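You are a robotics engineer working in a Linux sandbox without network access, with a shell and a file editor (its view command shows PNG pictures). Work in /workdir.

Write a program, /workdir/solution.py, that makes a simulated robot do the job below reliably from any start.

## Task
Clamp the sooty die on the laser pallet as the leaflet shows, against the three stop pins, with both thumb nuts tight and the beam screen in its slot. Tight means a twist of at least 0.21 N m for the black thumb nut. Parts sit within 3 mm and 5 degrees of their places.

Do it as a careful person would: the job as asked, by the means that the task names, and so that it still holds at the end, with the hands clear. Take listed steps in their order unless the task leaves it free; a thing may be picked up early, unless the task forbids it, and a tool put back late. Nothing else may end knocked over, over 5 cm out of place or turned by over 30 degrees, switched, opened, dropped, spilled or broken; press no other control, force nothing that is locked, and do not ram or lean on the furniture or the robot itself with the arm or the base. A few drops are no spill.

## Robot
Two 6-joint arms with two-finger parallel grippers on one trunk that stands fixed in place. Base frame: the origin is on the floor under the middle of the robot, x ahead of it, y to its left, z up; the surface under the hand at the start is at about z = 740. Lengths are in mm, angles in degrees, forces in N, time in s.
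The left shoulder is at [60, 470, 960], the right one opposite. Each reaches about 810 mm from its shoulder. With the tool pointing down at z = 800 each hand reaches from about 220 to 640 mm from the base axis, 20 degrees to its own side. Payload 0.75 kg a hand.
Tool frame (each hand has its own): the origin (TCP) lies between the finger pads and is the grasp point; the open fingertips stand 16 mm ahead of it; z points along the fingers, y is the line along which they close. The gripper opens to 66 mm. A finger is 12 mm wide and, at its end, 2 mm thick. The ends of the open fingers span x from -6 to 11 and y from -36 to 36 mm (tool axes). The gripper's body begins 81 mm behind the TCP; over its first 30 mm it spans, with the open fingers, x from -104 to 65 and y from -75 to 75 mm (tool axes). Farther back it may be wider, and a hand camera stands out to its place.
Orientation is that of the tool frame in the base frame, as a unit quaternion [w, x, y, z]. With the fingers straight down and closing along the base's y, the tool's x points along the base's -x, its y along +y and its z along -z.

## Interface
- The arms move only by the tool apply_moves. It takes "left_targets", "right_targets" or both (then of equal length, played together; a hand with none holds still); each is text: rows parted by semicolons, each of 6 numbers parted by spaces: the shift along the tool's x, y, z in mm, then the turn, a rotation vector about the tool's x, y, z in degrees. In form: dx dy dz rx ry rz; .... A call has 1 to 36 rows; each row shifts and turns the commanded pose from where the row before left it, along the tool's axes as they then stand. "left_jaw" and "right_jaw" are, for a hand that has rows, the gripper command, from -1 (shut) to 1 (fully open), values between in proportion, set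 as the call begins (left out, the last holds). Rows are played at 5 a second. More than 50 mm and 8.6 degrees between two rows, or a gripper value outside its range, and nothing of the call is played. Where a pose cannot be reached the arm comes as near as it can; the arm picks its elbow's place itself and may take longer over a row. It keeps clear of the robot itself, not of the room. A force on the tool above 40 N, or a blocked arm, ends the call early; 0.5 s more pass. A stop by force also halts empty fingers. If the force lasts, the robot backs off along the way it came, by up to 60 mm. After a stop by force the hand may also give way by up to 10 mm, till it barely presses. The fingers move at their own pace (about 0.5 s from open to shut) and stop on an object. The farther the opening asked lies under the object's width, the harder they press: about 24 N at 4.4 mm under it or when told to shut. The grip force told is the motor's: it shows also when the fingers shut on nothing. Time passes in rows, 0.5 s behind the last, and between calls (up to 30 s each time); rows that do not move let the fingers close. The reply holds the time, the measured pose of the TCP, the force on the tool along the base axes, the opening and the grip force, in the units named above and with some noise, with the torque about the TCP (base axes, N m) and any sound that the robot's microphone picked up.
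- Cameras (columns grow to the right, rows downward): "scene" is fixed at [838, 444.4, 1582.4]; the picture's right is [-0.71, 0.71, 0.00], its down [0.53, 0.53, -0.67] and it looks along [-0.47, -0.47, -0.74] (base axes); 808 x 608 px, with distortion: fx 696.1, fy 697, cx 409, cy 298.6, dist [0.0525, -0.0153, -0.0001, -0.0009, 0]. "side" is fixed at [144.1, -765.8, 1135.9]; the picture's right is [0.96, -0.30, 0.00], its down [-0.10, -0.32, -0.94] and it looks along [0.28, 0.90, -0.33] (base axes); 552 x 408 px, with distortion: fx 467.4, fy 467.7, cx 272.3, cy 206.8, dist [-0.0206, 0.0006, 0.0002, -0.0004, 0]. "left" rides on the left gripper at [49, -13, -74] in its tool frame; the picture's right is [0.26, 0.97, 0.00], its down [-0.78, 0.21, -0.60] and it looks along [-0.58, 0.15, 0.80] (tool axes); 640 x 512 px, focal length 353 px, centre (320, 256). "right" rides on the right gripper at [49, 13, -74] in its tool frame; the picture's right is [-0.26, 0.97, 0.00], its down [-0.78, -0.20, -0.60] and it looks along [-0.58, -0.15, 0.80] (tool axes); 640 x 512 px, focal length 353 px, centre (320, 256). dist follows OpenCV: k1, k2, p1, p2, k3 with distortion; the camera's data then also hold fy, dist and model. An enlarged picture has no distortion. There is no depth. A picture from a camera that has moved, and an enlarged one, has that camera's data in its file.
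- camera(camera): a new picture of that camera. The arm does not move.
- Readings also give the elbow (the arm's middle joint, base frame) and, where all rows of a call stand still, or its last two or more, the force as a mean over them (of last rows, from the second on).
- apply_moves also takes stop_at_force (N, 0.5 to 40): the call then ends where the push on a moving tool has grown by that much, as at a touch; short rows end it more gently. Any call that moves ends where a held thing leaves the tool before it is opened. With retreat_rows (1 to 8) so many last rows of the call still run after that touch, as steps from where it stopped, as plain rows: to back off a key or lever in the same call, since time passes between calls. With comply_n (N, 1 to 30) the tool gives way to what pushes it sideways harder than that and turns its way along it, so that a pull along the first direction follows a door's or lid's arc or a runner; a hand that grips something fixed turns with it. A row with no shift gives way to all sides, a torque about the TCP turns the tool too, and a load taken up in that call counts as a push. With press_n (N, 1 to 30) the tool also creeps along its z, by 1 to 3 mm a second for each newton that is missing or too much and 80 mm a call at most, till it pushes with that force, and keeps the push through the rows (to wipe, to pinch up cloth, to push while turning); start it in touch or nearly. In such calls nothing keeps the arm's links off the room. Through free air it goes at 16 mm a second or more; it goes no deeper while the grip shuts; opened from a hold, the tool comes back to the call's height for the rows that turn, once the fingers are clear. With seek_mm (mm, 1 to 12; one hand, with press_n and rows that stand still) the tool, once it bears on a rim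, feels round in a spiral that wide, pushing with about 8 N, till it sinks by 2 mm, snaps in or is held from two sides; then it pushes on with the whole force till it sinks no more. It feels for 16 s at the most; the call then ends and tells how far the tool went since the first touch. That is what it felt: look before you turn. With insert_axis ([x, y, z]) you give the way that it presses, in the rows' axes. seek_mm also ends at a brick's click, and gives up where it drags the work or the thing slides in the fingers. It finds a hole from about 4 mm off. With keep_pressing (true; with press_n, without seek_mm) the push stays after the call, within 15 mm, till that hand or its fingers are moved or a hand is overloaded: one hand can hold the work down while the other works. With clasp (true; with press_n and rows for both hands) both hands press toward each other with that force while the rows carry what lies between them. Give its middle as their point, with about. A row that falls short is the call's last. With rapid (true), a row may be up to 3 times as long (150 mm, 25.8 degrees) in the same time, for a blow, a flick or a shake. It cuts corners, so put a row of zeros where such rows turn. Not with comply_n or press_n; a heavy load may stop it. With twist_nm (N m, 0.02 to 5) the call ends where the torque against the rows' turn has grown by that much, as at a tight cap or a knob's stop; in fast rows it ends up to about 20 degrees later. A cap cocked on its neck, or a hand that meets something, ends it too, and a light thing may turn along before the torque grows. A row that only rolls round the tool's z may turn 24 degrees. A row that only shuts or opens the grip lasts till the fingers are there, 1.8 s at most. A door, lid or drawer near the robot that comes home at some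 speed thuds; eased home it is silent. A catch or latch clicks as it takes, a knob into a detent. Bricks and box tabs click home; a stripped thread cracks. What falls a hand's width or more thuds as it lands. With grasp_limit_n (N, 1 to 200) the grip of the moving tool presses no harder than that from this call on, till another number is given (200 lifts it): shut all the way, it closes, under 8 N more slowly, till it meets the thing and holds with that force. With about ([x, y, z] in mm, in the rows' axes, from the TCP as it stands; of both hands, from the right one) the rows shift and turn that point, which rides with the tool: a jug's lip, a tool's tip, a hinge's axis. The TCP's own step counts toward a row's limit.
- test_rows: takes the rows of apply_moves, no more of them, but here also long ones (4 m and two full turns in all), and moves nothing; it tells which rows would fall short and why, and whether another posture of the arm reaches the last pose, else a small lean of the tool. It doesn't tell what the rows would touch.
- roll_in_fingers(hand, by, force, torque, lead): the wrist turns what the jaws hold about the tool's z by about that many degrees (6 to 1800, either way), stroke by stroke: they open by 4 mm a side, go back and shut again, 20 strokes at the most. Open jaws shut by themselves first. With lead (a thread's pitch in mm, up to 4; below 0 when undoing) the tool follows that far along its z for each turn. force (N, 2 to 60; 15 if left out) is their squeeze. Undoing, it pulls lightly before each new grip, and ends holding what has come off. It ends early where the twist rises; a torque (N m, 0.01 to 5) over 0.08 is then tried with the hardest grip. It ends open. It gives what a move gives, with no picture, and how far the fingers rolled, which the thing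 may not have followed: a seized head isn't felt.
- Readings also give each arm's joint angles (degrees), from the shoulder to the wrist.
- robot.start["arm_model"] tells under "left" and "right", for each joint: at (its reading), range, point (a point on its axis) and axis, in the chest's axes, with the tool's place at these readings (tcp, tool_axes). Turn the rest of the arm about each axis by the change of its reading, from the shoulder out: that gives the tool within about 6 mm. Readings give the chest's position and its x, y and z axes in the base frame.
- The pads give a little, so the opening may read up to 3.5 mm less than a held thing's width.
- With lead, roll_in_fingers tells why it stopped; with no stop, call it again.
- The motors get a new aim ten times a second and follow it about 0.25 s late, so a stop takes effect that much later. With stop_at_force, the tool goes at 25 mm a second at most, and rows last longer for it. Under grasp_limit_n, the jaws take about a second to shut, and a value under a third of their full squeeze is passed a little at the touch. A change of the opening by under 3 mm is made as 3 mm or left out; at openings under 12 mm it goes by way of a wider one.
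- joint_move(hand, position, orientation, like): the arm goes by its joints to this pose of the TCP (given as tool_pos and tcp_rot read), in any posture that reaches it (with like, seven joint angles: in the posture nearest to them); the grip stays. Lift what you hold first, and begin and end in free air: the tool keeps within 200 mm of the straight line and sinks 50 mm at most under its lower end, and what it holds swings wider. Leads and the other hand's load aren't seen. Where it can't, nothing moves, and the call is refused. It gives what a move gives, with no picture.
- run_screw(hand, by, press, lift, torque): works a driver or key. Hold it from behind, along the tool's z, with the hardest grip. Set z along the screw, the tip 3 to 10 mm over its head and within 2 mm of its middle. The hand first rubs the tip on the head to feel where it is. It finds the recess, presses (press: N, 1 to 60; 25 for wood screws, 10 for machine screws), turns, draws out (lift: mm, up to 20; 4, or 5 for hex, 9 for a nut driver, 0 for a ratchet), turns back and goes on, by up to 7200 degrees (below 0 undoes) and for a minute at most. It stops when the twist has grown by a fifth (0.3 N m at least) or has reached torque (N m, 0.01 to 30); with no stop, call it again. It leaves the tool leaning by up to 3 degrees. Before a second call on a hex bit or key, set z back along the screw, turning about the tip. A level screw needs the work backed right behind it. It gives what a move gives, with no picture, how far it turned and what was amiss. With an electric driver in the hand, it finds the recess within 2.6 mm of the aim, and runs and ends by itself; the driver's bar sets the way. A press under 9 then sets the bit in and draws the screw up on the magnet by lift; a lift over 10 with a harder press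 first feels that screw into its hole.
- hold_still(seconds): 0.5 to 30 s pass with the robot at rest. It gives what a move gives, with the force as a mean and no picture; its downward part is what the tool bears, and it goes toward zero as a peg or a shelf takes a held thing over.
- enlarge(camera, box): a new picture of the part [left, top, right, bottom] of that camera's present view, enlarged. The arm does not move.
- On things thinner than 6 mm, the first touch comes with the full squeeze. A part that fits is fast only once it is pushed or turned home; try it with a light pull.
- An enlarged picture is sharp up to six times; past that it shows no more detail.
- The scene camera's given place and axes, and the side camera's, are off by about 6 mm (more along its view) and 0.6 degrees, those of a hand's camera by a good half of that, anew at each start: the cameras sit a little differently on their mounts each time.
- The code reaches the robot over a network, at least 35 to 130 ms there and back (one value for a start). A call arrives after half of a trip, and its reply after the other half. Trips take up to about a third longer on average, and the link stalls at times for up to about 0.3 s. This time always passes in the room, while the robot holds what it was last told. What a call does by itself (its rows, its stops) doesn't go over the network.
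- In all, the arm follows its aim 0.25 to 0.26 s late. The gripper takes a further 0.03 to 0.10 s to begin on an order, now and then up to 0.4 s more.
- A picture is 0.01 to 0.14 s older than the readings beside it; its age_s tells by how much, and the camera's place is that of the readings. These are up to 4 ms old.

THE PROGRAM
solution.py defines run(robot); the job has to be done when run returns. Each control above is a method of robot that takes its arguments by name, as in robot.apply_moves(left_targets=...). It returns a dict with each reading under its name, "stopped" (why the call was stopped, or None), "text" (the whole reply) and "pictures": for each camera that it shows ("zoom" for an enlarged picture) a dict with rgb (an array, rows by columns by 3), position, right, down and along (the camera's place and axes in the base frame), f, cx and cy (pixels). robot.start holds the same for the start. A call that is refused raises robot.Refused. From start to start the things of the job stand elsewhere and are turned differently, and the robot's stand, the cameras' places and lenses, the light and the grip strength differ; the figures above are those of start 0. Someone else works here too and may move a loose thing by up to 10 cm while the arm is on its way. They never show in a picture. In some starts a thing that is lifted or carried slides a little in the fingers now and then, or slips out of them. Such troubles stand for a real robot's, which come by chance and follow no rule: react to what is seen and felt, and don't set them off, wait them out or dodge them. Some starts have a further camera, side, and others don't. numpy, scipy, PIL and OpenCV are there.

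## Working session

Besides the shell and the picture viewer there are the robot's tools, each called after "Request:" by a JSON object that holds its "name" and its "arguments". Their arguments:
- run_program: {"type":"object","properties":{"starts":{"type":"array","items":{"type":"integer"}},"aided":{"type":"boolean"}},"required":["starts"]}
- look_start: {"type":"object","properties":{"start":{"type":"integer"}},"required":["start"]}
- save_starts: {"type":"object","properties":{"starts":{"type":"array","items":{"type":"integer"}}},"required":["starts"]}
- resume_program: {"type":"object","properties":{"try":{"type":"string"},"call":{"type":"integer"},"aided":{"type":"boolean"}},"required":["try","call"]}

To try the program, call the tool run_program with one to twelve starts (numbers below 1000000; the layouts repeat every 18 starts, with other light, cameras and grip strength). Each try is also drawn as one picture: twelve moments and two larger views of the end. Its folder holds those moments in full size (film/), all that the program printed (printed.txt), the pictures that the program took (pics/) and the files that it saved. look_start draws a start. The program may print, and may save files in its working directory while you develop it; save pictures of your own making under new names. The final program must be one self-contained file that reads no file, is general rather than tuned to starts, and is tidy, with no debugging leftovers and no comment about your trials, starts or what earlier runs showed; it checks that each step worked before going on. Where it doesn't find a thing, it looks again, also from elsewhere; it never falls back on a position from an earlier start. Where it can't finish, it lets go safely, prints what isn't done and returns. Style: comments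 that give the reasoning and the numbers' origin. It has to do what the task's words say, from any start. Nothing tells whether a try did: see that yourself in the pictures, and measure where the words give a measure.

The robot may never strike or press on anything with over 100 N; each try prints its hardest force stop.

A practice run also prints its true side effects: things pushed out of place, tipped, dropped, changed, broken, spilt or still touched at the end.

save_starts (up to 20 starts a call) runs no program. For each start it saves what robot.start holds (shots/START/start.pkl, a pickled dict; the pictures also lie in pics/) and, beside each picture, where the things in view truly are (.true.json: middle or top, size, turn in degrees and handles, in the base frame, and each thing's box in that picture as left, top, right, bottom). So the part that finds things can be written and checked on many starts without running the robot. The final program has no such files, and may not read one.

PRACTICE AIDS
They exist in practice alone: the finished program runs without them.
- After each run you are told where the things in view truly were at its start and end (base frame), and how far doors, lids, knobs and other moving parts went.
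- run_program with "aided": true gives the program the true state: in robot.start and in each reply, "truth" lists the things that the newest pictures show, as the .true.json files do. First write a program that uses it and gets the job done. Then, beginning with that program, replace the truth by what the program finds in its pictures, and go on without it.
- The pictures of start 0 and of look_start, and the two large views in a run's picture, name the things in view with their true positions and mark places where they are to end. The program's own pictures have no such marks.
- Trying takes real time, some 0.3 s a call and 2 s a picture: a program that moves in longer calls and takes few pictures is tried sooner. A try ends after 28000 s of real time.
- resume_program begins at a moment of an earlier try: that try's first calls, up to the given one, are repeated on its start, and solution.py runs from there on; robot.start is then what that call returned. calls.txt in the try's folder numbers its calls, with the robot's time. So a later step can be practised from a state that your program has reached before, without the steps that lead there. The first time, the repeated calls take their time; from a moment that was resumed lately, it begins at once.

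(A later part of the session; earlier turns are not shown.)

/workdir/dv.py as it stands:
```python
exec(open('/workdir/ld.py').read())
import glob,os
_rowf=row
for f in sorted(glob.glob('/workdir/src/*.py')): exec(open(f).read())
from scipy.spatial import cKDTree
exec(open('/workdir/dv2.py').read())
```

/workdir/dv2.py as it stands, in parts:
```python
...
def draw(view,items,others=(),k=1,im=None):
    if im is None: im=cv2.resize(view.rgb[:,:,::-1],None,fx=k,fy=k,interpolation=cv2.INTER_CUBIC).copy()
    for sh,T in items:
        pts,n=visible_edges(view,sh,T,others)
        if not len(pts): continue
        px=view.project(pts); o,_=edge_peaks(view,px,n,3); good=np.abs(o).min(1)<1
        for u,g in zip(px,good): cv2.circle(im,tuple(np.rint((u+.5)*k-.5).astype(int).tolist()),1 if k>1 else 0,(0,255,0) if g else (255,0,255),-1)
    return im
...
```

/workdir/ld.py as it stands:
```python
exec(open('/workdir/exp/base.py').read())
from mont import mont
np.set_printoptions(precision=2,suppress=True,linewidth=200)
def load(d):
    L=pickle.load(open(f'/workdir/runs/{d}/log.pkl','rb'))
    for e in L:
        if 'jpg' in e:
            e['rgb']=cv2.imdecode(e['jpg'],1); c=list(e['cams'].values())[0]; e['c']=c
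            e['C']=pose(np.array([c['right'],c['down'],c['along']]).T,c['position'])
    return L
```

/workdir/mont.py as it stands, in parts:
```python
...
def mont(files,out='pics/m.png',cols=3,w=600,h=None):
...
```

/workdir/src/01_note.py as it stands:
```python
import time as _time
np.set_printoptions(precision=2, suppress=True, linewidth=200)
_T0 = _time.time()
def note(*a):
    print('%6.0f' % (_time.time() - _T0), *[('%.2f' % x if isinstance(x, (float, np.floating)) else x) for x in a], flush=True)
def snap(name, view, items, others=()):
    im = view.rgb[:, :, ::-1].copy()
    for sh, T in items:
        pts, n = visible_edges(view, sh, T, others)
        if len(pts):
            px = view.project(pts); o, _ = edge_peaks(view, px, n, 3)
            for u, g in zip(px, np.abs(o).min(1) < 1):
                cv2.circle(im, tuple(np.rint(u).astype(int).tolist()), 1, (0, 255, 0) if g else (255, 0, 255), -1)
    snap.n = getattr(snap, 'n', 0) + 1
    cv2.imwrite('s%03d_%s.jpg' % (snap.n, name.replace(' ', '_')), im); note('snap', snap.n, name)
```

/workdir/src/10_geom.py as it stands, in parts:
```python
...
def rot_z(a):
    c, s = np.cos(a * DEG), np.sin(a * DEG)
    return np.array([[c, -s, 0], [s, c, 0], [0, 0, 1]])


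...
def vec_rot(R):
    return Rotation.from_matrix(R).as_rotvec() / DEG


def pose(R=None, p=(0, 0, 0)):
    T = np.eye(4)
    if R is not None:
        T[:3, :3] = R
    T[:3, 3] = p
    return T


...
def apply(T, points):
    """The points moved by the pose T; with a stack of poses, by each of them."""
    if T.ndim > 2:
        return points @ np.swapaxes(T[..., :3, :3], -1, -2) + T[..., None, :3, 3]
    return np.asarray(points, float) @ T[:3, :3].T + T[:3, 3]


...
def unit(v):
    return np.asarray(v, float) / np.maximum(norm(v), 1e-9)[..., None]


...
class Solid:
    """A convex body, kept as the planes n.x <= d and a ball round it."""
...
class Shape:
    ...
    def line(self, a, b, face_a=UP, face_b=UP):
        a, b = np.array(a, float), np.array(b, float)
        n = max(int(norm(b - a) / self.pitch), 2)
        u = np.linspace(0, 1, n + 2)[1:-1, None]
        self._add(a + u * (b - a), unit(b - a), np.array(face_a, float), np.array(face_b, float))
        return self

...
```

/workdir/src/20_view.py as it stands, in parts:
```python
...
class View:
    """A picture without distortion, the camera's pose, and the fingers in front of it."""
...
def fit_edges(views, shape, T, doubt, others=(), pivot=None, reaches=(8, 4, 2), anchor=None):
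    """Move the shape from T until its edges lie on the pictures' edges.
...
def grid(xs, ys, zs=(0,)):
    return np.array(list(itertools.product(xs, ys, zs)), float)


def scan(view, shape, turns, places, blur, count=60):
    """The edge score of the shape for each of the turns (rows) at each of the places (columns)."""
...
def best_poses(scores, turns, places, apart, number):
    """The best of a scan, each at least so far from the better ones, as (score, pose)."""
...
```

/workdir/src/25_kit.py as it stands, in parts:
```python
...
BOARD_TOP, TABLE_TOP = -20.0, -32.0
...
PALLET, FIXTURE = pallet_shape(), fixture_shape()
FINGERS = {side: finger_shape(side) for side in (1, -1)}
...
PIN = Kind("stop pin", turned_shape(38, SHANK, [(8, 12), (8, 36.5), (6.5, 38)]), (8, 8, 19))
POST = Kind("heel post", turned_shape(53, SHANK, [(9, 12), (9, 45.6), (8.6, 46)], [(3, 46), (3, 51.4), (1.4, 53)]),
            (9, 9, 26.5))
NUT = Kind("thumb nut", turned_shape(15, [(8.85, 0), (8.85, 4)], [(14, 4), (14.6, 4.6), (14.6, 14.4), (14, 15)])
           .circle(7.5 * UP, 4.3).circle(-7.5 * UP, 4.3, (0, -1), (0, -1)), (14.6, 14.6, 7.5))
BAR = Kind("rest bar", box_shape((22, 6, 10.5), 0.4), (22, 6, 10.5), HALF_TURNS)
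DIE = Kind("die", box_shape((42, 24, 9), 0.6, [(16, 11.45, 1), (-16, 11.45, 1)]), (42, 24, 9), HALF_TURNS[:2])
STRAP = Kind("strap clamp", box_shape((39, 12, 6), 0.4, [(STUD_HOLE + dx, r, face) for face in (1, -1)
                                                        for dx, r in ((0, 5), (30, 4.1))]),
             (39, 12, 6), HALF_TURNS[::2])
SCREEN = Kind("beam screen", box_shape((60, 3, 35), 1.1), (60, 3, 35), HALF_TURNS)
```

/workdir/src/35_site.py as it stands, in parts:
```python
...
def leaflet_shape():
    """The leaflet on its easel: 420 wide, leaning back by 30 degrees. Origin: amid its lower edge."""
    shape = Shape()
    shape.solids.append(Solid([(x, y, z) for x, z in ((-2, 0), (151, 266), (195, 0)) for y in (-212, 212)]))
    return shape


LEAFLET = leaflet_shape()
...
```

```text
   102 state [  0.    -0.47   0.07   1.82  -2.45  -0.68 -63.51 -40.47   0.76  -0.21   0.08   0.73   0.3   -0.06  -0.14   0.18  -0.22   0.03   0.18   0.03   0.02  -0.03  -0.04  -0.01  -0.01   0.02] stand [528.81  75.21 770.43] [524.  80. 772.]
   109 calibrate left 0.91 1091 [ 0.12  1.    1.17  0.05 -0.06  0.13] [0.86 1.12 0.78 0.13 0.14 0.11]
   111 q [ 45.07   8.68 109.72  -2.67  49.62   1.96] [ 0.06 -0.65  0.3   0.13  0.27 -0.24]
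   119 calibrate left 0.87 643 [-0.52 -0.01 -1.46 -0.2   0.2  -0.03] [0.94 0.81 0.65 0.2  0.13 0.11]
   121 q [ 26.36   4.4  114.9   -2.74  48.39   1.93] [-0.36 -0.2  -0.06  0.17  0.45 -0.3 ]
   129 calibrate left 0.83 355 [ 0.08  0.1   0.09 -0.11  0.05 -0.03] [0.68 0.68 0.56 0.19 0.14 0.11]
   131 q [  9.74  -0.3  120.85  -2.61  47.14   2.08] [-0.41 -0.11  0.05  0.39  0.21 -0.67]
   140 calibrate left 0.82 444 [-0.91 -0.96 -0.35 -0.27  0.33 -0.09] [0.58 0.59 0.63 0.16 0.12 0.11]
   142 q [ 7.56 17.82 95.71 -2.22 54.3   1.38] [-0.08  0.22 -0.43  0.18  0.19 -0.28]
   156 calibrate left 0.86 787 [-0.95  0.44  1.    0.22  0.19 -0.02] [0.42 0.43 0.43 0.12 0.11 0.1 ]
   158 q [20.19 24.7  84.44 -2.3  58.82  1.27] [ 0.12  0.24 -0.17  0.18 -0.26 -0.25]
   177 fingers right 0.99 146 [-2.43 -3.71  0.85]
   213 pallet right 0.90 855 [ -7.99  -6.93 -10.16   0.4    3.56  -3.85]
   229 calibrate right 0.94 859 [ 0.49 -1.77 -0.35 -0.04 -0.18  0.02] [2.58 2.23 2.23 0.5  0.51 0.51]
   241 calibrate right 0.99 923 [-1.2  -0.28  0.71  0.02 -0.35 -0.01] [2.02 2.14 0.9  0.49 0.5  0.16]
   251 calibrate right 0.92 980 [ 1.15 -0.95 -0.57 -0.01  0.04  0.02] [1.59 1.43 0.6  0.27 0.27 0.14]
   260 calibrate right 0.95 854 [ 0.08  0.02  0.12  0.11 -0.04 -0.02] [0.54 0.58 0.49 0.13 0.14 0.12]
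   261 state [-0.   -0.11 -0.76 -0.91 -1.08 -3.32  1.46 -6.09 -2.   -0.29 -0.37  0.49  0.25  0.42  0.03 -0.21 -0.2  -0.13  0.11 -0.04  0.01 -0.04  0.05  0.04 -0.01 -0.01] stand [532.86  78.19 776.33] [524.  80. 772.]
   271 calibrate right 0.87 906 [ 0.5   2.17  0.77 -0.29 -0.07  0.03] [1.18 2.06 0.98 0.3  0.14 0.14]
   274 q [48.55 23.57 88.14  0.69 55.6   3.64] [-0.02 -1.06  0.47  0.13  0.1  -0.07]
   285 calibrate right 0.65 285 [-0.22  0.82 -1.91  0.07 -0.06  0.18] [1.01 0.67 1.04 0.2  0.16 0.11]
   287 q [33.18 21.29 91.26  0.28 54.58  4.91] [-0.11 -0.59  0.03 -0.09  0.24 -0.01]

start 16: the program ran to its end; ended at 130 s after 69 calls; force stops 0; side effects: none; picture: runs/013_start16/film.png
truly, at the start (base frame, mm): stop pin middle [480.0, 367.0, 771.0], turned -169.0 degrees; stop pin middle [460.0, 302.0, 771.0], turned 178.0 degrees; stop pin middle [529.0, 245.0, 771.0], turned -157.0 degrees; sooty die middle [444.0, -148.0, 761.0], turned -90.0 degrees; rest bar middle [550.0, 439.0, 750.0], turned -112.0 degrees; heel post middle [433.0, 456.0, 767.0], turned -87.0 degrees; strap clamp middle [360.0, -15.0, 766.0], turned -90.0 degrees; rest bar middle [400.0, 428.0, 750.0], turned -128.0 degrees; heel post middle [498.0, 295.0, 779.0], turned -19.0 degrees; strap clamp middle [360.0, -148.0, 766.0], turned -90.0 degrees; beam screen middle [522.0, -148.0, 787.0], turned -90.0 degrees; black thumb nut middle [365.0, 200.0, 759.0], turned 82.0 degrees; black thumb nut middle [367.0, 119.0, 759.0], turned 22.0 degrees; laser pallet middle [474.0, 80.0, 794.0], turned -90.0 degrees; cream kit board middle [432.0, 80.0, 754.0], turned -90.0 degrees; pallet leaflet middle [743.0, 113.0, 873.0], turned -102.0 degrees
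truly, at the end (base frame, mm): stop pin middle [480.0, 367.0, 771.0], turned -169.0 degrees; stop pin middle [460.0, 302.0, 771.0], turned 178.0 degrees; stop pin middle [529.0, 245.0, 771.0], turned -157.0 degrees; sooty die middle [444.0, -148.0, 761.0], turned -90.0 degrees; rest bar middle [550.0, 439.0, 750.0], turned -112.0 degrees; heel post middle [433.0, 456.0, 767.0], turned -87.0 degrees; strap clamp middle [360.0, -15.0, 766.0], turned -90.0 degrees; rest bar middle [400.0, 428.0, 750.0], turned -128.0 degrees; heel post middle [498.0, 295.0, 779.0], turned -19.0 degrees; strap clamp middle [360.0, -148.0, 766.0], turned -90.0 degrees; beam screen middle [522.0, -148.0, 787.0], turned -90.0 degrees; black thumb nut middle [365.0, 200.0, 759.0], turned 82.0 degrees; black thumb nut middle [367.0, 119.0, 759.0], turned 22.0 degrees; blue t-shirt middle [643.0, -421.0, 786.0], its own corners (two of the hem, then the upper outer ends) [[686.0, -323.0, 742.0], [667.0, -355.0, 741.0], [603.0, -324.0, 771.0], [617.0, -325.0, 744.0]], the middle of its top edge [622.0, -480.0, 819.0], 12% lying open
54 -0.4   0.16  0.04  0.07  0.04] [1.37 1.32 0.65 0.26 0.28 0.13]
   102 calibrate left 0.97 871 [ 0.95  0.03 -1.29  0.19 -0.03 -0.03] [1.4  1.34 1.8  0.41 0.18 0.15]
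   103 state [ -0.05  -0.55   0.99   0.57  -0.85   1.29  -6.07 -43.99   3.56  -0.18   0.08   0.55  -0.75   0.12  -0.24   0.15  -0.09  -0.05   0.08   0.     0.05  -0.03  -0.02   0.01  -0.01  -0.02] stand [472.6   80.61 767.77] [474.  80. 772.]
   110 calibrate left 0.89 985 [-0.12  1.2   0.88 -0.03 -0.04  0.07] [0.95 1.2  0.91 0.15 0.15 0.11]
   112 q [ 50.18   2.72 119.84  -1.87  42.85   0.19] [-0.21 -0.28 -0.28  0.58  0.66 -0.43]
   122 calibrate left 0.86 557 [-1.71 -0.4  -2.8  -0.41  0.31 -0.19] [1.04 1.02 0.7  0.2  0.14 0.11]
   124 q [ 29.21  -3.07 126.41  -1.68  41.99  -0.1 ] [-0.3  -0.23 -0.12  0.37  0.52 -0.28]
   134 calibrate left 0.83 215 [-0.48  0.57 -0.49  0.02  0.22 -0.12] [0.71 0.74 0.59 0.22 0.16 0.12]
   136 q [  9.9   -8.55 133.19  -0.76  40.72  -1.21] [ 0.03 -0.26 -0.29  0.02  0.74  0.21]
   146 calibrate left 0.85 426 [-1.44 -0.57 -0.34 -0.27  0.49 -0.11] [0.58 0.67 0.65 0.2  0.13 0.12]
   148 q [  7.67   9.5  110.53  -0.84  45.2   -1.3 ] [ 0.07  0.19 -0.51  0.17  0.61  0.08]
   159 calibrate left 0.85 634 [-0.79  0.3   0.93  0.27  0.18  0.  ] [0.42 0.44 0.43 0.13 0.12 0.1 ]
   161 q [ 21.69  16.21 100.51  -0.76  48.52  -1.4 ] [ 0.23  0.27 -0.63  0.05  0.56  0.09]
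   177 fingers right 0.99 148 [ 1.46  1.78 -0.33]
   215 pallet right 0.91 847 [-14.67  14.95   4.87   4.51   3.6   -2.93]
   233 calibrate right 0.90 955 [ 0.01 -0.04  0.31  0.35 -0.09 -0.18] [2.27 2.21 2.08 0.49 0.53 0.53]
   247 calibrate right 0.98 980 [ 1.83  0.97  0.82 -0.14 -0.66 -0.52] [2.42 2.91 2.05 0.54 0.67 0.34]
   262 calibrate right 0.89 1000 [ 0.33  0.87 -0.45  0.39  0.06 -0.05] [2.03 2.09 0.65 0.45 0.41 0.16]
   271 calibrate right 0.94 940 [ 0.13  0.31  0.17  0.12 -0.17 -0.11] [0.55 0.52 0.5  0.14 0.13 0.12]
   272 state [ 0.11 -0.12  0.32 -5.27  0.94 -3.02 -2.09  9.7   0.3   0.06  0.15  0.58  0.49  0.18 -0.07 -0.13 -0.08 -0.12  0.07  0.08 -0.02  0.11  0.04  0.03 -0.06 -0.04] stand [482.7   64.84 770.37] [474.  80. 772.]
   278 calibrate right 0.84 1006 [ 0.05 -1.45  0.58  0.22 -0.1  -0.08] [1.29 1.15 1.03 0.15 0.15 0.11]
   280 q [52.5  15.89 99.72  4.34 48.51  4.65] [ 0.22 -0.83  0.43 -0.1   0.05  0.07]
   287 calibrate right 0.65 270 [-0.51  0.06 -0.96  0.29 -0.05  0.  ] [0.79 0.72 0.61 0.21 0.13 0.11]
   288 q [ 35.81  11.9  104.57   4.74  47.3    3.68] [ 0.07 -0.41  0.69 -0.09 -0.32  0.22]

start 17: the program ran to its end; ended at 127 s after 72 calls; force stops 0; side effects: none; picture: runs/013_start17/film.png
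truly, at the start (base frame, mm): stop pin middle [535.0, 244.0, 748.0], turned -89.0 degrees; stop pin middle [493.0, 147.0, 771.0], turned -177.0 degrees; stop pin middle [476.0, 79.0, 771.0], turned -76.0 degrees; sooty die middle [414.0, -253.0, 761.0], turned 119.0 degrees; rest bar middle [357.0, 217.0, 762.0], turned 156.0 degrees; heel post middle [417.0, 244.0, 779.0], turned -174.0 degrees; strap clamp middle [310.0, -165.0, 766.0], turned -90.0 degrees; rest bar middle [502.0, 300.0, 750.0], turned -25.0 degrees; heel post middle [437.0, 207.0, 779.0], turned 12.0 degrees; strap clamp middle [310.0, -298.0, 766.0], turned -90.0 degrees; beam screen middle [472.0, -298.0, 787.0], turned -90.0 degrees; black thumb nut middle [307.0, 63.0, 759.0], turned -111.0 degrees; black thumb nut middle [301.0, -66.0, 759.0], turned -163.0 degrees; laser pallet middle [424.0, -70.0, 794.0], turned -90.0 degrees; cream kit board middle [382.0, -70.0, 754.0], turned -90.0 degrees; pallet leaflet middle [651.0, -157.0, 873.0], turned -88.0 degrees
truly, at the end (base frame, mm): stop pin middle [535.0, 244.0, 748.0], turned -89.0 degrees; stop pin middle [493.0, 147.0, 771.0], turned -177.0 degrees; stop pin middle [476.0, 79.0, 771.0], turned -76.0 degrees; sooty die middle [414.0, -253.0, 761.0], turned 119.0 degrees; rest bar middle [357.0, 217.0, 762.0], turned 156.0 degrees; heel post middle [417.0, 244.0, 779.0], turned -174.0 degrees; strap clamp middle [310.0, -165.0, 766.0], turned -90.0 degrees; rest bar middle [502.0, 300.0, 750.0], turned -25.0 degrees; heel post middle [437.0, 207.0, 779.0], turned 12.0 degrees; strap clamp middle [310.0, -298.0, 766.0], turned -90.0 degrees; beam screen middle [472.0, -298.0, 787.0], turned -90.0 degrees; black thumb nut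 middle [307.0, 63.0, 759.0], turned -111.0 degrees; black thumb nut middle [301.0, -66.0, 759.0], turned -163.0 degrees; blue t-shirt middle [593.0, -571.0, 786.0], its own corners (two of the hem, then the upper outer ends) [[636.0, -473.0, 742.0], [617.0, -505.0, 741.0], [553.0, -474.0, 771.0], [567.0, -475.0, 744.0]], the middle of its top edge [572.0, -630.0, 819.0], 12% lying open
71 [ 1.41 -0.65  0.14  0.01 -0.26  0.02] [1.33 1.39 0.6  0.25 0.27 0.14]
   100 calibrate left 0.88 901 [ 0.17 -0.83  0.66  0.02 -0.02  0.05] [2.01 1.2  1.95 0.27 0.16 0.18]
   100 state [ -0.2   -0.08   0.24  -1.17   0.46   0.4   42.03 104.93   3.67  -0.29   0.61   0.21   0.86   0.15  -0.28   0.28  -0.14  -0.01  -0.06  -0.08   0.08  -0.13   0.09   0.    -0.02  -0.02] stand [428.08 -65.3  769.56] [424. -70. 772.]
   107 calibrate left 0.86 913 [ 0.94  0.84  0.15 -0.14 -0.05  0.01] [1.03 0.94 0.64 0.15 0.13 0.11]
   109 q [64.6  20.42 94.36 -0.49 50.16  1.19] [ 0.14 -0.9   0.65  0.14  0.01  0.1 ]
   117 calibrate left 0.82 892 [-0.86  0.63 -1.07 -0.16  0.12  0.  ] [1.   0.85 0.79 0.14 0.14 0.12]
   119 q [ 49.21   7.36 113.26  -0.67  44.09   1.29] [-0.22 -0.78  0.44  0.34  0.2  -0.14]
   129 calibrate left 0.84 392 [-0.44 -1.08  0.4  -0.33 -0.01 -0.06] [0.67 0.61 0.65 0.17 0.15 0.11]
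   131 q [ 35.05  -5.74 129.67  -0.44  40.65   1.36] [-0.32 -1.07  0.71  0.29  0.16 -0.23]
   141 calibrate left 0.85 502 [-1.15 -0.14  1.05 -0.16 -0.03  0.12] [0.58 0.54 0.57 0.18 0.13 0.11]
   143 q [ 27.04   9.35 110.12   0.14  45.14   0.41] [-0.12 -0.11 -0.09  0.07 -0.03 -0.03]
   154 calibrate left 0.87 618 [-0.66  0.53  0.34  0.19  0.15  0.03] [0.44 0.43 0.45 0.12 0.11 0.1 ]
   156 q [38.55 22.45 90.03  0.36 52.08 -0.  ] [-0.03 -0.1   0.13  0.01 -0.11 -0.02]
   173 fingers right 0.99 147 [ 0.33 -0.24  2.38]
   213 pallet right 0.88 828 [-11.61 -18.76  -3.    -1.41   2.21  -1.8 ]
   226 calibrate right 0.91 912 [ 3.29  1.64 -1.95  0.54 -0.27 -0.17] [3.72 2.79 3.39 0.62 0.53 0.68]
   236 calibrate right 0.95 894 [ 0.2  -0.24  0.44 -0.35 -0.19  0.01] [2.03 1.91 0.81 0.49 0.47 0.15]
   244 calibrate right 0.89 1083 [-0.8  -0.61 -0.07  0.1   0.01 -0.09] [1.71 1.54 1.59 0.31 0.39 0.21]
   250 calibrate right 0.95 860 [ 0.86  0.13 -0.1   0.13 -0.1   0.04] [1.13 1.17 1.05 0.29 0.18 0.16]
   250 state [ 0.08 -0.66  0.51 -0.71 -2.78 -1.62 -4.85  6.36 -1.17 -0.23 -0.3   0.08  0.03 -0.13 -0.66 -0.17  0.06 -0.07  0.17 -0.12  0.15  0.04  0.04  0.02 -0.03  0.02] stand [433.61 -72.32 774.65] [424. -70. 772.]
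   255 calibrate right 0.87 813 [-0.07 -1.32  1.02  0.19 -0.13 -0.05] [0.71 1.06 0.83 0.12 0.16 0.11]
   256 q [ 45.22  -7.3  129.61  -0.27  45.02   3.35] [ 0.03 -0.18  0.37  0.06 -0.02 -0.03]
   263 calibrate right 0.69 304 [-0.56 -0.06 -1.39  0.23  0.07  0.24] [0.79 0.76 0.68 0.27 0.15 0.12]
   264 q [ 22.85  -5.97 128.41   0.46  45.45   2.09] [-0.11  0.1  -0.31 -0.05 -0.15  0.12]

start 18: the program ran to its end; ended at 130 s after 71 calls; force stops 0; side effects: none; picture: runs/013_start18/film.png
truly, at the start (base frame, mm): stop pin middle [491.0, 292.0, 771.0], turned -36.0 degrees; stop pin middle [424.0, 274.0, 771.0], turned -54.0 degrees; stop pin middle [462.0, 203.0, 771.0], turned -90.0 degrees; sooty die middle [399.0, -154.0, 761.0], turned 73.0 degrees; rest bar middle [454.0, 337.0, 762.0], turned -117.0 degrees; heel post middle [427.0, 237.0, 779.0], turned -55.0 degrees; strap clamp middle [310.0, -65.0, 766.0], turned -90.0 degrees; rest bar middle [355.0, 389.0, 750.0], turned 165.0 degrees; heel post middle [390.0, 359.0, 767.0], turned 8.0 degrees; strap clamp middle [310.0, -198.0, 766.0], turned -90.0 degrees; beam screen middle [472.0, -198.0, 787.0], turned -90.0 degrees; black thumb nut middle [274.0, 183.0, 759.0], turned -128.0 degrees; black thumb nut middle [325.0, 90.0, 759.0], turned -14.0 degrees; laser pallet middle [424.0, 30.0, 794.0], turned -90.0 degrees; cream kit board middle [382.0, 30.0, 754.0], turned -90.0 degrees
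truly, at the end (base frame, mm): stop pin middle [491.0, 292.0, 771.0], turned -36.0 degrees; stop pin middle [424.0, 274.0, 771.0], turned -54.0 degrees; stop pin middle [462.0, 203.0, 771.0], turned -90.0 degrees; sooty die middle [399.0, -154.0, 761.0], turned 73.0 degrees; rest bar middle [454.0, 337.0, 762.0], turned -117.0 degrees; heel post middle [427.0, 237.0, 779.0], turned -55.0 degrees; strap clamp middle [310.0, -65.0, 766.0], turned -90.0 degrees; rest bar middle [355.0, 389.0, 750.0], turned 165.0 degrees; heel post middle [390.0, 359.0, 767.0], turned 8.0 degrees; strap clamp middle [310.0, -198.0, 766.0], turned -90.0 degrees; beam screen middle [472.0, -198.0, 787.0], turned -90.0 degrees; black thumb nut middle [274.0, 183.0, 759.0], turned -128.0 degrees; black thumb nut middle [325.0, 90.0, 759.0], turned -14.0 degrees; blue t-shirt middle [593.0, -471.0, 786.0], its own corners (two of the hem, then the upper outer ends) [[636.0, -373.0, 742.0], [618.0, -405.0, 741.0], [554.0, -374.0, 771.0], [568.0, -375.0, 744.0]], the middle of its top edge [572.0, -529.0, 819.0], 12% lying open
alibrate left 0.89 909 [ 0.11 -1.2   0.15  0.07 -0.03  0.03] [1.34 1.42 0.68 0.25 0.27 0.13]
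    92 calibrate left 0.90 890 [-0.16 -0.98  0.62 -0.04 -0.04  0.03] [1.37 1.31 1.68 0.38 0.18 0.16]
    92 state [-0.1  -0.24  0.27 -1.14  1.13  0.93 44.17  1.73  1.39 -0.35  0.35  0.53  0.42  0.33 -0.03  0.06 -0.12 -0.04  0.06  0.04  0.01 -0.12  0.07  0.   -0.02 -0.01] stand [422.99  36.08 770.18] [424.  30. 772.]
    99 calibrate left 0.87 944 [ 0.9   1.53  0.4  -0.18 -0.03  0.03] [0.99 1.11 0.84 0.16 0.14 0.11]
   101 q [ 59.54   3.81 116.36  -0.17  43.89   1.13] [ 0.06 -0.65  0.75  0.08 -0.15 -0.02]
   110 calibrate left 0.84 837 [-1.67  2.04 -0.87 -0.12 -0.05  0.1 ] [1.11 1.07 0.81 0.17 0.15 0.11]
   113 q [ 39.87  -6.63 128.75  -0.6   41.89   1.43] [-0.4  -0.33  0.07  0.57  0.16 -0.67]
   124 calibrate left 0.80 360 [ 0.09 -0.59 -0.52 -0.28 -0.1  -0.09] [0.69 0.69 0.61 0.2  0.16 0.11]
   126 q [ 21.01 -17.16 139.    -0.11  41.94   0.82] [-0.39 -0.3   0.4   0.48 -0.01 -0.55]
   136 calibrate left 0.73 389 [-1.12 -0.28 -0.2  -0.13  0.39 -0.11] [0.58 0.59 0.6  0.16 0.13 0.11]
   138 q [ 15.19   1.53 119.04   0.79  43.43  -0.81] [-0.01  0.23 -0.19  0.03 -0.11  0.13]
   148 calibrate left 0.83 693 [-0.87  0.51  0.44  0.22  0.26  0.02] [0.43 0.43 0.45 0.12 0.11 0.1 ]
   150 q [ 29.58  11.46 105.58   0.36  47.06  -0.57] [-0.01 -0.11  0.21  0.43 -0.33 -0.32]
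   169 fingers right 1.00 148 [-8.58  0.16  3.81]
   196 pallet right 0.86 902 [ 2.57 -2.49 -2.76  0.49 -0.03 -0.87]
   214 calibrate right 0.89 909 [ 0.5  -0.31 -0.12  0.04  0.02  0.02] [2.44 2.38 2.25 0.49 0.5  0.52]
   227 calibrate right 0.94 1007 [ 0.62  1.41  0.49 -0.48 -0.31 -0.04] [1.99 2.04 0.87 0.48 0.48 0.15]
   237 calibrate right 0.92 992 [ 0.64 -0.01 -0.21  0.25 -0.01  0.05] [1.38 1.41 0.56 0.27 0.26 0.14]
   245 calibrate right 0.93 911 [ 1.26  0.07  0.41  0.29 -0.1   0.06] [1.62 1.31 1.67 0.39 0.17 0.17]
   246 state [-0.01 -0.03  0.53 -0.15 -0.27 -1.04 -3.28  6.89  4.16 -0.12 -0.14 -0.3   1.49  0.38 -0.46 -0.27  0.2  -0.05 -0.07 -0.08  0.13  0.01  0.1   0.01 -0.04  0.03] stand [423.94  29.   769.81] [424.  30. 772.]
   251 calibrate right 0.83 943 [-0.73 -1.83 -0.2   0.15 -0.09 -0.01] [0.99 1.36 0.96 0.13 0.16 0.11]
   253 q [ 54.88   7.28 112.85  -0.69  44.46   2.47] [ 0.22 -0.74  0.06 -0.02  0.71  0.04]
   263 calibrate right 0.68 332 [ 0.18  0.77 -0.71  0.29 -0.07  0.16] [0.83 0.74 0.66 0.23 0.14 0.12]
   265 q [ 35.84   3.18 117.89  -0.22  43.31   1.31] [ 0.03 -0.1  -0.22 -0.04  0.61  0.16]

start 23: the program ran to its end; ended at 128 s after 71 calls; force stops 0; side effects: none; picture: runs/013_start23/film.png
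truly, at the start (base frame, mm): stop pin middle [412.0, 391.0, 771.0], turned 115.0 degrees; stop pin middle [431.0, 329.0, 771.0], turned 105.0 degrees; stop pin middle [479.0, 248.0, 771.0], turned 59.0 degrees; sooty die middle [394.0, -148.0, 761.0], turned -90.0 degrees; rest bar middle [521.0, 335.0, 750.0], turned 145.0 degrees; heel post middle [440.0, 377.0, 779.0], turned -172.0 degrees; strap clamp middle [310.0, -15.0, 766.0], turned -90.0 degrees; rest bar middle [469.0, 427.0, 750.0], turned -26.0 degrees; heel post middle [378.0, 431.0, 767.0], turned -103.0 degrees; strap clamp middle [310.0, -148.0, 766.0], turned -90.0 degrees; beam screen middle [472.0, -148.0, 787.0], turned -90.0 degrees; black thumb nut middle [277.0, 194.0, 759.0], turned 42.0 degrees; black thumb nut middle [329.0, 116.0, 759.0], turned 25.0 degrees; laser pallet middle [424.0, 80.0, 794.0], turned -90.0 degrees; cream kit board middle [382.0, 80.0, 754.0], turned -90.0 degrees; pallet leaflet middle [672.0, -31.0, 873.0], turned -81.0 degrees
truly, at the end (base frame, mm): stop pin middle [412.0, 391.0, 771.0], turned 115.0 degrees; stop pin middle [431.0, 329.0, 771.0], turned 105.0 degrees; stop pin middle [479.0, 248.0, 771.0], turned 59.0 degrees; sooty die middle [394.0, -148.0, 761.0], turned -90.0 degrees; rest bar middle [521.0, 335.0, 750.0], turned 145.0 degrees; heel post middle [440.0, 377.0, 779.0], turned -172.0 degrees; strap clamp middle [310.0, -15.0, 766.0], turned -90.0 degrees; rest bar middle [469.0, 427.0, 750.0], turned -26.0 degrees; heel post middle [378.0, 431.0, 767.0], turned -103.0 degrees; strap clamp middle [310.0, -148.0, 766.0], turned -90.0 degrees; beam screen middle [472.0, -148.0, 787.0], turned -90.0 degrees; black thumb nut middle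 [277.0, 194.0, 759.0], turned 42.0 degrees; black thumb nut middle [329.0, 116.0, 759.0], turned 25.0 degrees; blue t-shirt middle [593.0, -421.0, 786.0], its own corners (two of the hem, then the upper outer ends) [[636.0, -323.0, 742.0], [617.0, -355.0, 741.0], [553.0, -324.0, 771.0], [567.0, -325.0, 744.0]], the middle of its top edge [572.0, -480.0, 819.0], 12% lying open; laser pallet middle [424.0, 80.0, 794.0], turned -90.0 degrees; cream kit board middle [382.0, 80.0, 754.0], turned -90.0 degrees
  1.9   1.99  0.22  0.9   0.3 ] [1.51 2.32 2.34 0.31 0.45 0.24]
   105 calibrate left 0.91 882 [ 0.96 -0.56 -0.4   0.05 -0.02  0.03] [1.34 1.25 1.21 0.31 0.19 0.16]
   105 state [ -0.09  -0.1    0.15   1.75  -1.9   -4.23  37.41 -41.81   1.79  -0.11   0.04   0.89   0.5   -0.17  -0.43  -0.03  -0.05   0.17   0.12  -0.09   0.11  -0.05   0.01   0.02  -0.01  -0.01] stand [426.64  76.42 769.72] [424.  80. 772.]
   110 calibrate left 0.89 989 [0.66 0.96 0.68 0.02 0.02 0.06] [0.67 0.88 0.67 0.14 0.15 0.11]
   111 q [ 55.63  -4.64 126.64  -2.49  44.52   6.1 ] [-0.05  0.25 -0.42  0.24  0.6  -0.35]
   123 calibrate left 0.87 722 [-1.3  -0.16 -1.15 -0.26  0.28 -0.11] [0.94 0.87 0.64 0.19 0.14 0.11]
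   125 q [ 33.49 -12.55 134.27  -2.39  44.82   5.97] [-0.17  0.1   0.3   0.11 -0.02 -0.24]
   133 calibrate left 0.74 258 [-0.02  0.23 -0.66  0.07  0.22 -0.1 ] [0.71 0.65 0.58 0.2  0.16 0.11]
   135 q [ 12.56 -20.23 141.46  -1.91  45.12   5.01] [-0.02  0.19  0.15 -0.02  0.18  0.37]
   149 calibrate left 0.78 366 [-0.29 -0.45 -0.72 -0.26 -0.03 -0.05] [0.58 0.6  0.62 0.18 0.13 0.11]
   151 q [  9.5   -0.51 121.13  -1.95  46.27   4.66] [-0.02  0.63 -0.25  0.14 -0.42  0.27]
   162 calibrate left 0.86 601 [-0.45 -0.13  0.79  0.08  0.09  0.03] [0.43 0.44 0.43 0.12 0.11 0.1 ]
   164 q [ 24.54   7.22 111.32  -1.77  48.18   4.62] [ 0.2   0.47 -0.36 -0.01  0.04  0.15]
   183 fingers right 1.00 150 [ 2.8   3.93 -4.39]
   224 pallet right 0.93 966 [-19.19  13.09   3.51   4.19   4.62  -2.73]
   242 calibrate right 0.90 973 [ 0.21  0.19  0.35  0.36 -0.11 -0.21] [2.26 2.22 2.1  0.49 0.53 0.53]
   252 calibrate right 0.97 1046 [ 0.54 -0.7   0.71 -0.41 -0.51  0.02] [2.15 2.26 1.13 0.49 0.49 0.16]
   263 calibrate right 0.93 1014 [ 0.11  0.88  0.02  0.28  0.02 -0.09] [1.59 1.37 0.63 0.27 0.25 0.14]
   270 calibrate right 0.94 1021 [ 0.56  0.83  1.3   0.26 -0.12 -0.15] [1.91 1.28 1.82 0.37 0.16 0.18]
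   270 state [-0.04  0.62 -0.26 -5.78  0.33 -2.2  -7.37  7.7   1.85 -0.22 -0.05  0.64  0.18 -0.04 -0.31 -0.17  0.09 -0.09 -0.01 -0.09  0.11  0.01  0.15  0.01 -0.05 -0.03] stand [440.43  63.74 771.37] [424.  80. 772.]
   275 calibrate right 0.86 1074 [ 0.45 -1.37  1.01  0.17 -0.12 -0.09] [0.9  1.34 0.85 0.13 0.15 0.12]
   277 q [ 57.07   9.94 107.37   4.65  47.2    4.49] [-0.02 -0.71  0.25  0.3   0.17 -0.35]
   283 calibrate right 0.68 296 [-0.48  0.35 -0.74  0.25 -0.02 -0.05] [0.82 0.67 0.65 0.21 0.13 0.11]
   285 q [ 39.44   4.47 114.47   4.94  45.44   3.41] [-0.06 -0.44  0.11  0.29  0.22  0.11]
```

```bash
cd /workdir; python - <<'E'
s=open('src/01_note.py').read()
s=s.replace("""def note(*a):
    print('%6.0f' % (_time.time() - _T0), *[('%.2f' % x if isinstance(x, (float, np.floating)) else x) for x in a], flush=True)""","""cv2.setNumThreads(1)
def note(*a):
    with open('notes.txt', 'a') as f:
        print('%5.0f %4.0f' % (_time.time() - _T0, _time.process_time()), *[('%.2f' % x if isinstance(x, (float, np.floating)) else x) for x in a], file=f)""")
open('src/01_note.py','w').write(s)
E
cat >> dv2.py <<'E'
import pickle
KN={'stop pin':PIN,'rest bar':BAR,'heel post':POST,'sooty die':DIE,'strap clamp':STRAP,'black thumb nut':NUT,'beam screen':SCREEN}
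def survey(s):
    d=pickle.load(open(f'/workdir/runs/013_start{s}/survey.pkl','rb'))
    for e in d['log']:
        v=View(dict(rgb=cv2.imdecode(e['jpg'],1),f=e['f'],cx=e['centre'][0],cy=e['centre'][1],right=[1,0,0],down=[0,1,0],along=[0,0,1],position=[0,0,0]),e['camera'])
        v.fingers=list(zip(FINGERS.values(),e['fingers'])); e['view']=v
    return d
SS=[2,4,7,8,11,12,13,15,16,17,18,23]
def note(*a): pass
E
cat > t20.py <<'E'
exec(open('/workdir/dv.py').read())
d=survey(12)
ims=[draw(e['view'],[(FIXTURE,np.eye(4))]) for e in d['log'] if e['tag']=='wide']+[e['view'].rgb[:,:,::-1] for e in d['log'] if e['tag']=='cal'][3:8:4]
mont(ims,cols=3,w=600)
E
python t20.py
```

```text
(no output)
```

View /workdir/pics/m.png

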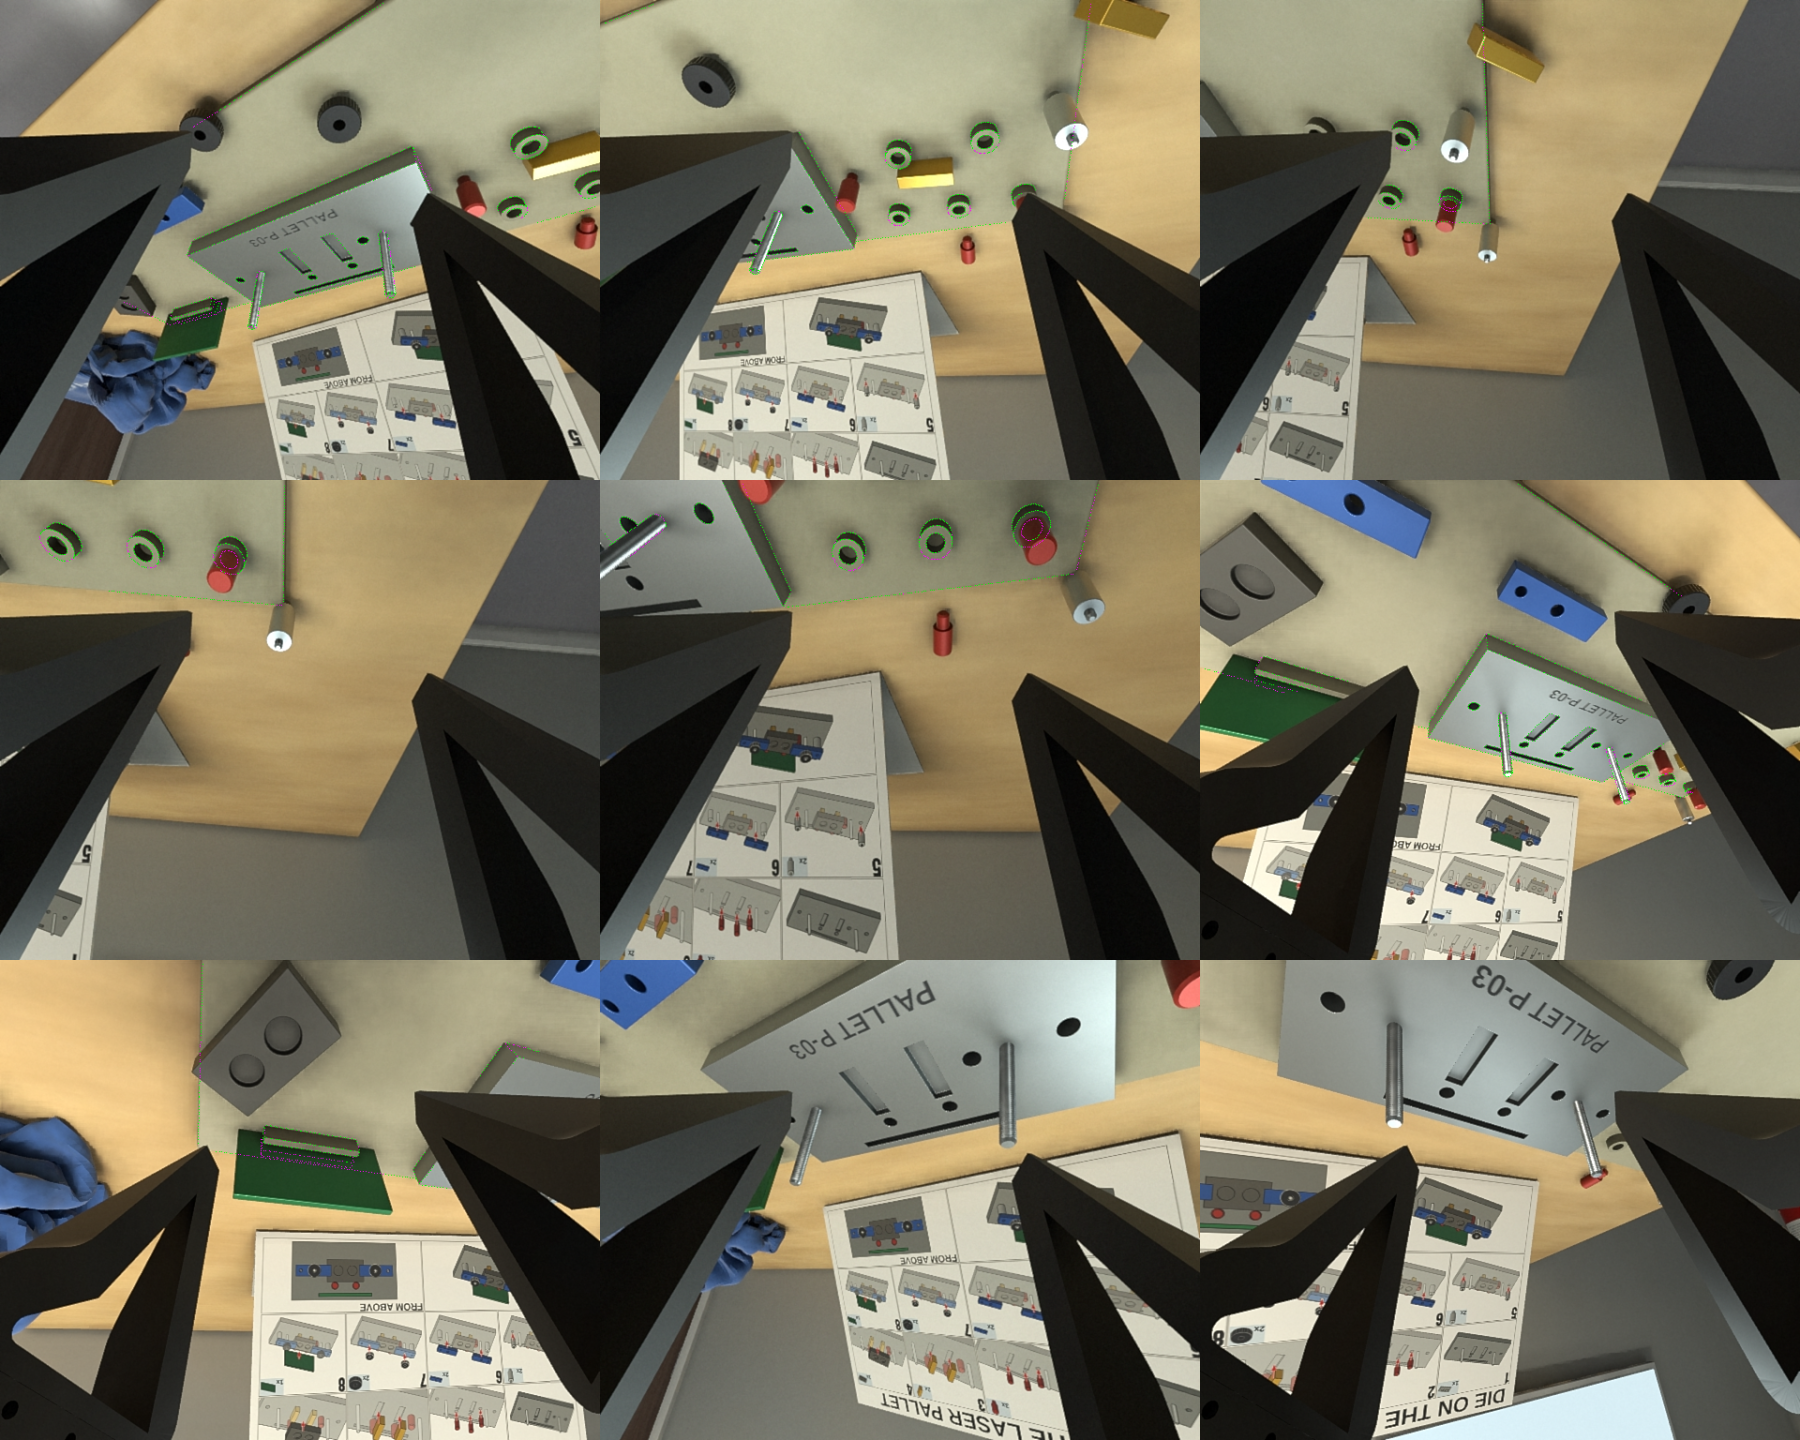

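```bash
cd /workdir; python - <<'E'
s=open('src/35_site.py').read()
s=s.replace("""    shape = Shape()
    shape.solids.append(Solid([(x, y, z) for x, z in ((-2, 0), (151, 266), (195, 0)) for y in (-212, 212)]))
    return shape
""","""    shape, front = Shape(3.0), unit((-0.87, 0, 0.5))
    sheet = [(1, -210, 2), (1, 210, 2), (152, 210, 264), (152, -210, 264)]
    for k in range(4):
        shape.line(sheet[k - 1], sheet[k], front, front)
    shape.solids.append(Solid([(x, y, z) for x, z in ((0, 0), (153, 265), (195, 0)) for y in (-210, 210)]))
    return shape
""")
open('src/35_site.py','w').write(s)
E
cat > t21.py <<'E'
exec(open('/workdir/dv.py').read())
import time
def find_leaflet(views):
    turns=[rot_z(a) for a in range(-24,25,3)]
    places=grid(np.arange(85,230,5),np.arange(-240,241,6),[TABLE_TOP])
    score=sum(scan(v,LEAFLET,turns,places,3,50) for v in views)/len(views)
    c=best_poses(score,turns,places,12,6)
    fits=[fit_edges(views,LEAFLET,T,(6,6,1,.3,1,3),[(FIXTURE,np.eye(4))],reaches=(10,6,3,2)) for _,T in c]
    return c,fits
ims=[]
for s in SS:
    d=survey(s); views=[e['view'] for e in d['log'] if e['tag']=='cal']; views=[views[k] for k in (0,3,4,7)]
    t=time.time(); c,fits=find_leaflet(views); f=max(fits,key=lambda f:f.count)
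    tr=[(np.array(t_['centre'])-d['P'],t_['yaw']+90) for t_ in d['truth'] if 'leaflet' in t_['name']]
    print(s,'%.1f'%(time.time()-t),np.array([x[0] for x in c]),[x.count for x in fits],'%.2f'%f.share,apply(f.pose,(96.5,0,0)),vec_rot(f.pose[:3,:3]),tr)
    ims.append(draw(views[3],[(LEAFLET,f.pose)]))
mont(ims[:8],cols=4,w=450)
E
python t21.py
```

```text
2 5.5 [0.38 0.36 0.34 0.31 0.29 0.29] [434, 369, 433, 304, 192, 437] 0.99 [ 241.38 -105.24  -31.36] [-0.01 -0.06 -7.89] [(array([ 244., -106.,  101.]), -8.0)]
4 5.7 [0.4  0.39 0.38 0.36 0.33 0.33] [384, 439, 382, 356, 305, 296] 0.98 [281.33  14.54 -31.26] [ 0.01 -0.27 10.51] [(array([283.,  15., 101.]), 11.0)]
7 5.4 [0.37 0.36 0.34 0.32 0.32 0.29] [437, 434, 316, 350, 410, 192] 0.99 [265.29  17.51 -31.36] [-0.1  -0.06 -8.33] [(array([268.,  17., 101.]), -8.0)]
8 5.6 [0.37 0.36 0.32 0.31 0.29 0.27] [407, 408, 312, 362, 393, 207] 0.97 [ 235.38 -103.11  -29.3 ] [-0.06  0.21  2.11] [(array([ 236., -103.,  101.]), 2.0)]
11 5.4 [0.37 0.37 0.35 0.33 0.3  0.29] [356, 348, 355, 230, 427, 316] 0.97 [255.9   22.25 -31.42] [-0.01 -0.07  8.47] [(array([258.,  22., 101.]), 9.0)]
12 5.6 [0.42 0.39 0.38 0.35 0.34 0.33] [460, 454, 356, 366, 274, 264] 1.00 [270.79 -31.57 -31.22] [ 0.   -0.24  6.15] [(array([273., -32., 101.]), 6.0)]
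13 5.6 [0.37 0.34 0.33 0.29 0.29 0.28] [416, 356, 346, 425, 307, 344] 0.99 [280.06 -53.31 -31.44] [ 0.05 -0.16 14.85] [(array([282., -53., 101.]), 15.0)]
15 5.6 [0.44 0.43 0.41 0.36 0.36 0.36] [409, 412, 387, 414, 321, 332] 0.82 [246.5   28.24 -30.12] [-0.16  0.14  6.9 ] [(array([248.,  30., 101.]), 6.0)]
16 5.6 [0.38 0.35 0.34 0.29 0.29 0.28] [424, 426, 311, 254, 309, 423] 1.00 [267.98  32.76 -29.44] [  0.02   0.32 -11.92] [(array([269.,  33., 101.]), -12.0)]
17 5.8 [0.38 0.35 0.34 0.33 0.31 0.28] [469, 346, 424, 470, 336, 441] 0.98 [226.18 -86.94 -29.14] [-0.05  0.19  2.22] [(array([227., -87., 101.]), 2.0)]
18 5.8 [0.37 0.31 0.31 0.29 0.27 0.26] [413, 301, 375, 409, 233, 284] 1.00 [274.65 -84.88 -29.24] [-0.03  0.12 14.76] [(array([276., -84., 101.]), 15.0)]
23 5.0 [0.36 0.33 0.3  0.26 0.26 0.26] [359, 404, 346, 207, 200, 219] 1.00 [ 247.5  -111.23  -29.35] [-0.01  0.15  9.16] [(array([ 248., -111.,  101.]), 9.0)]
```

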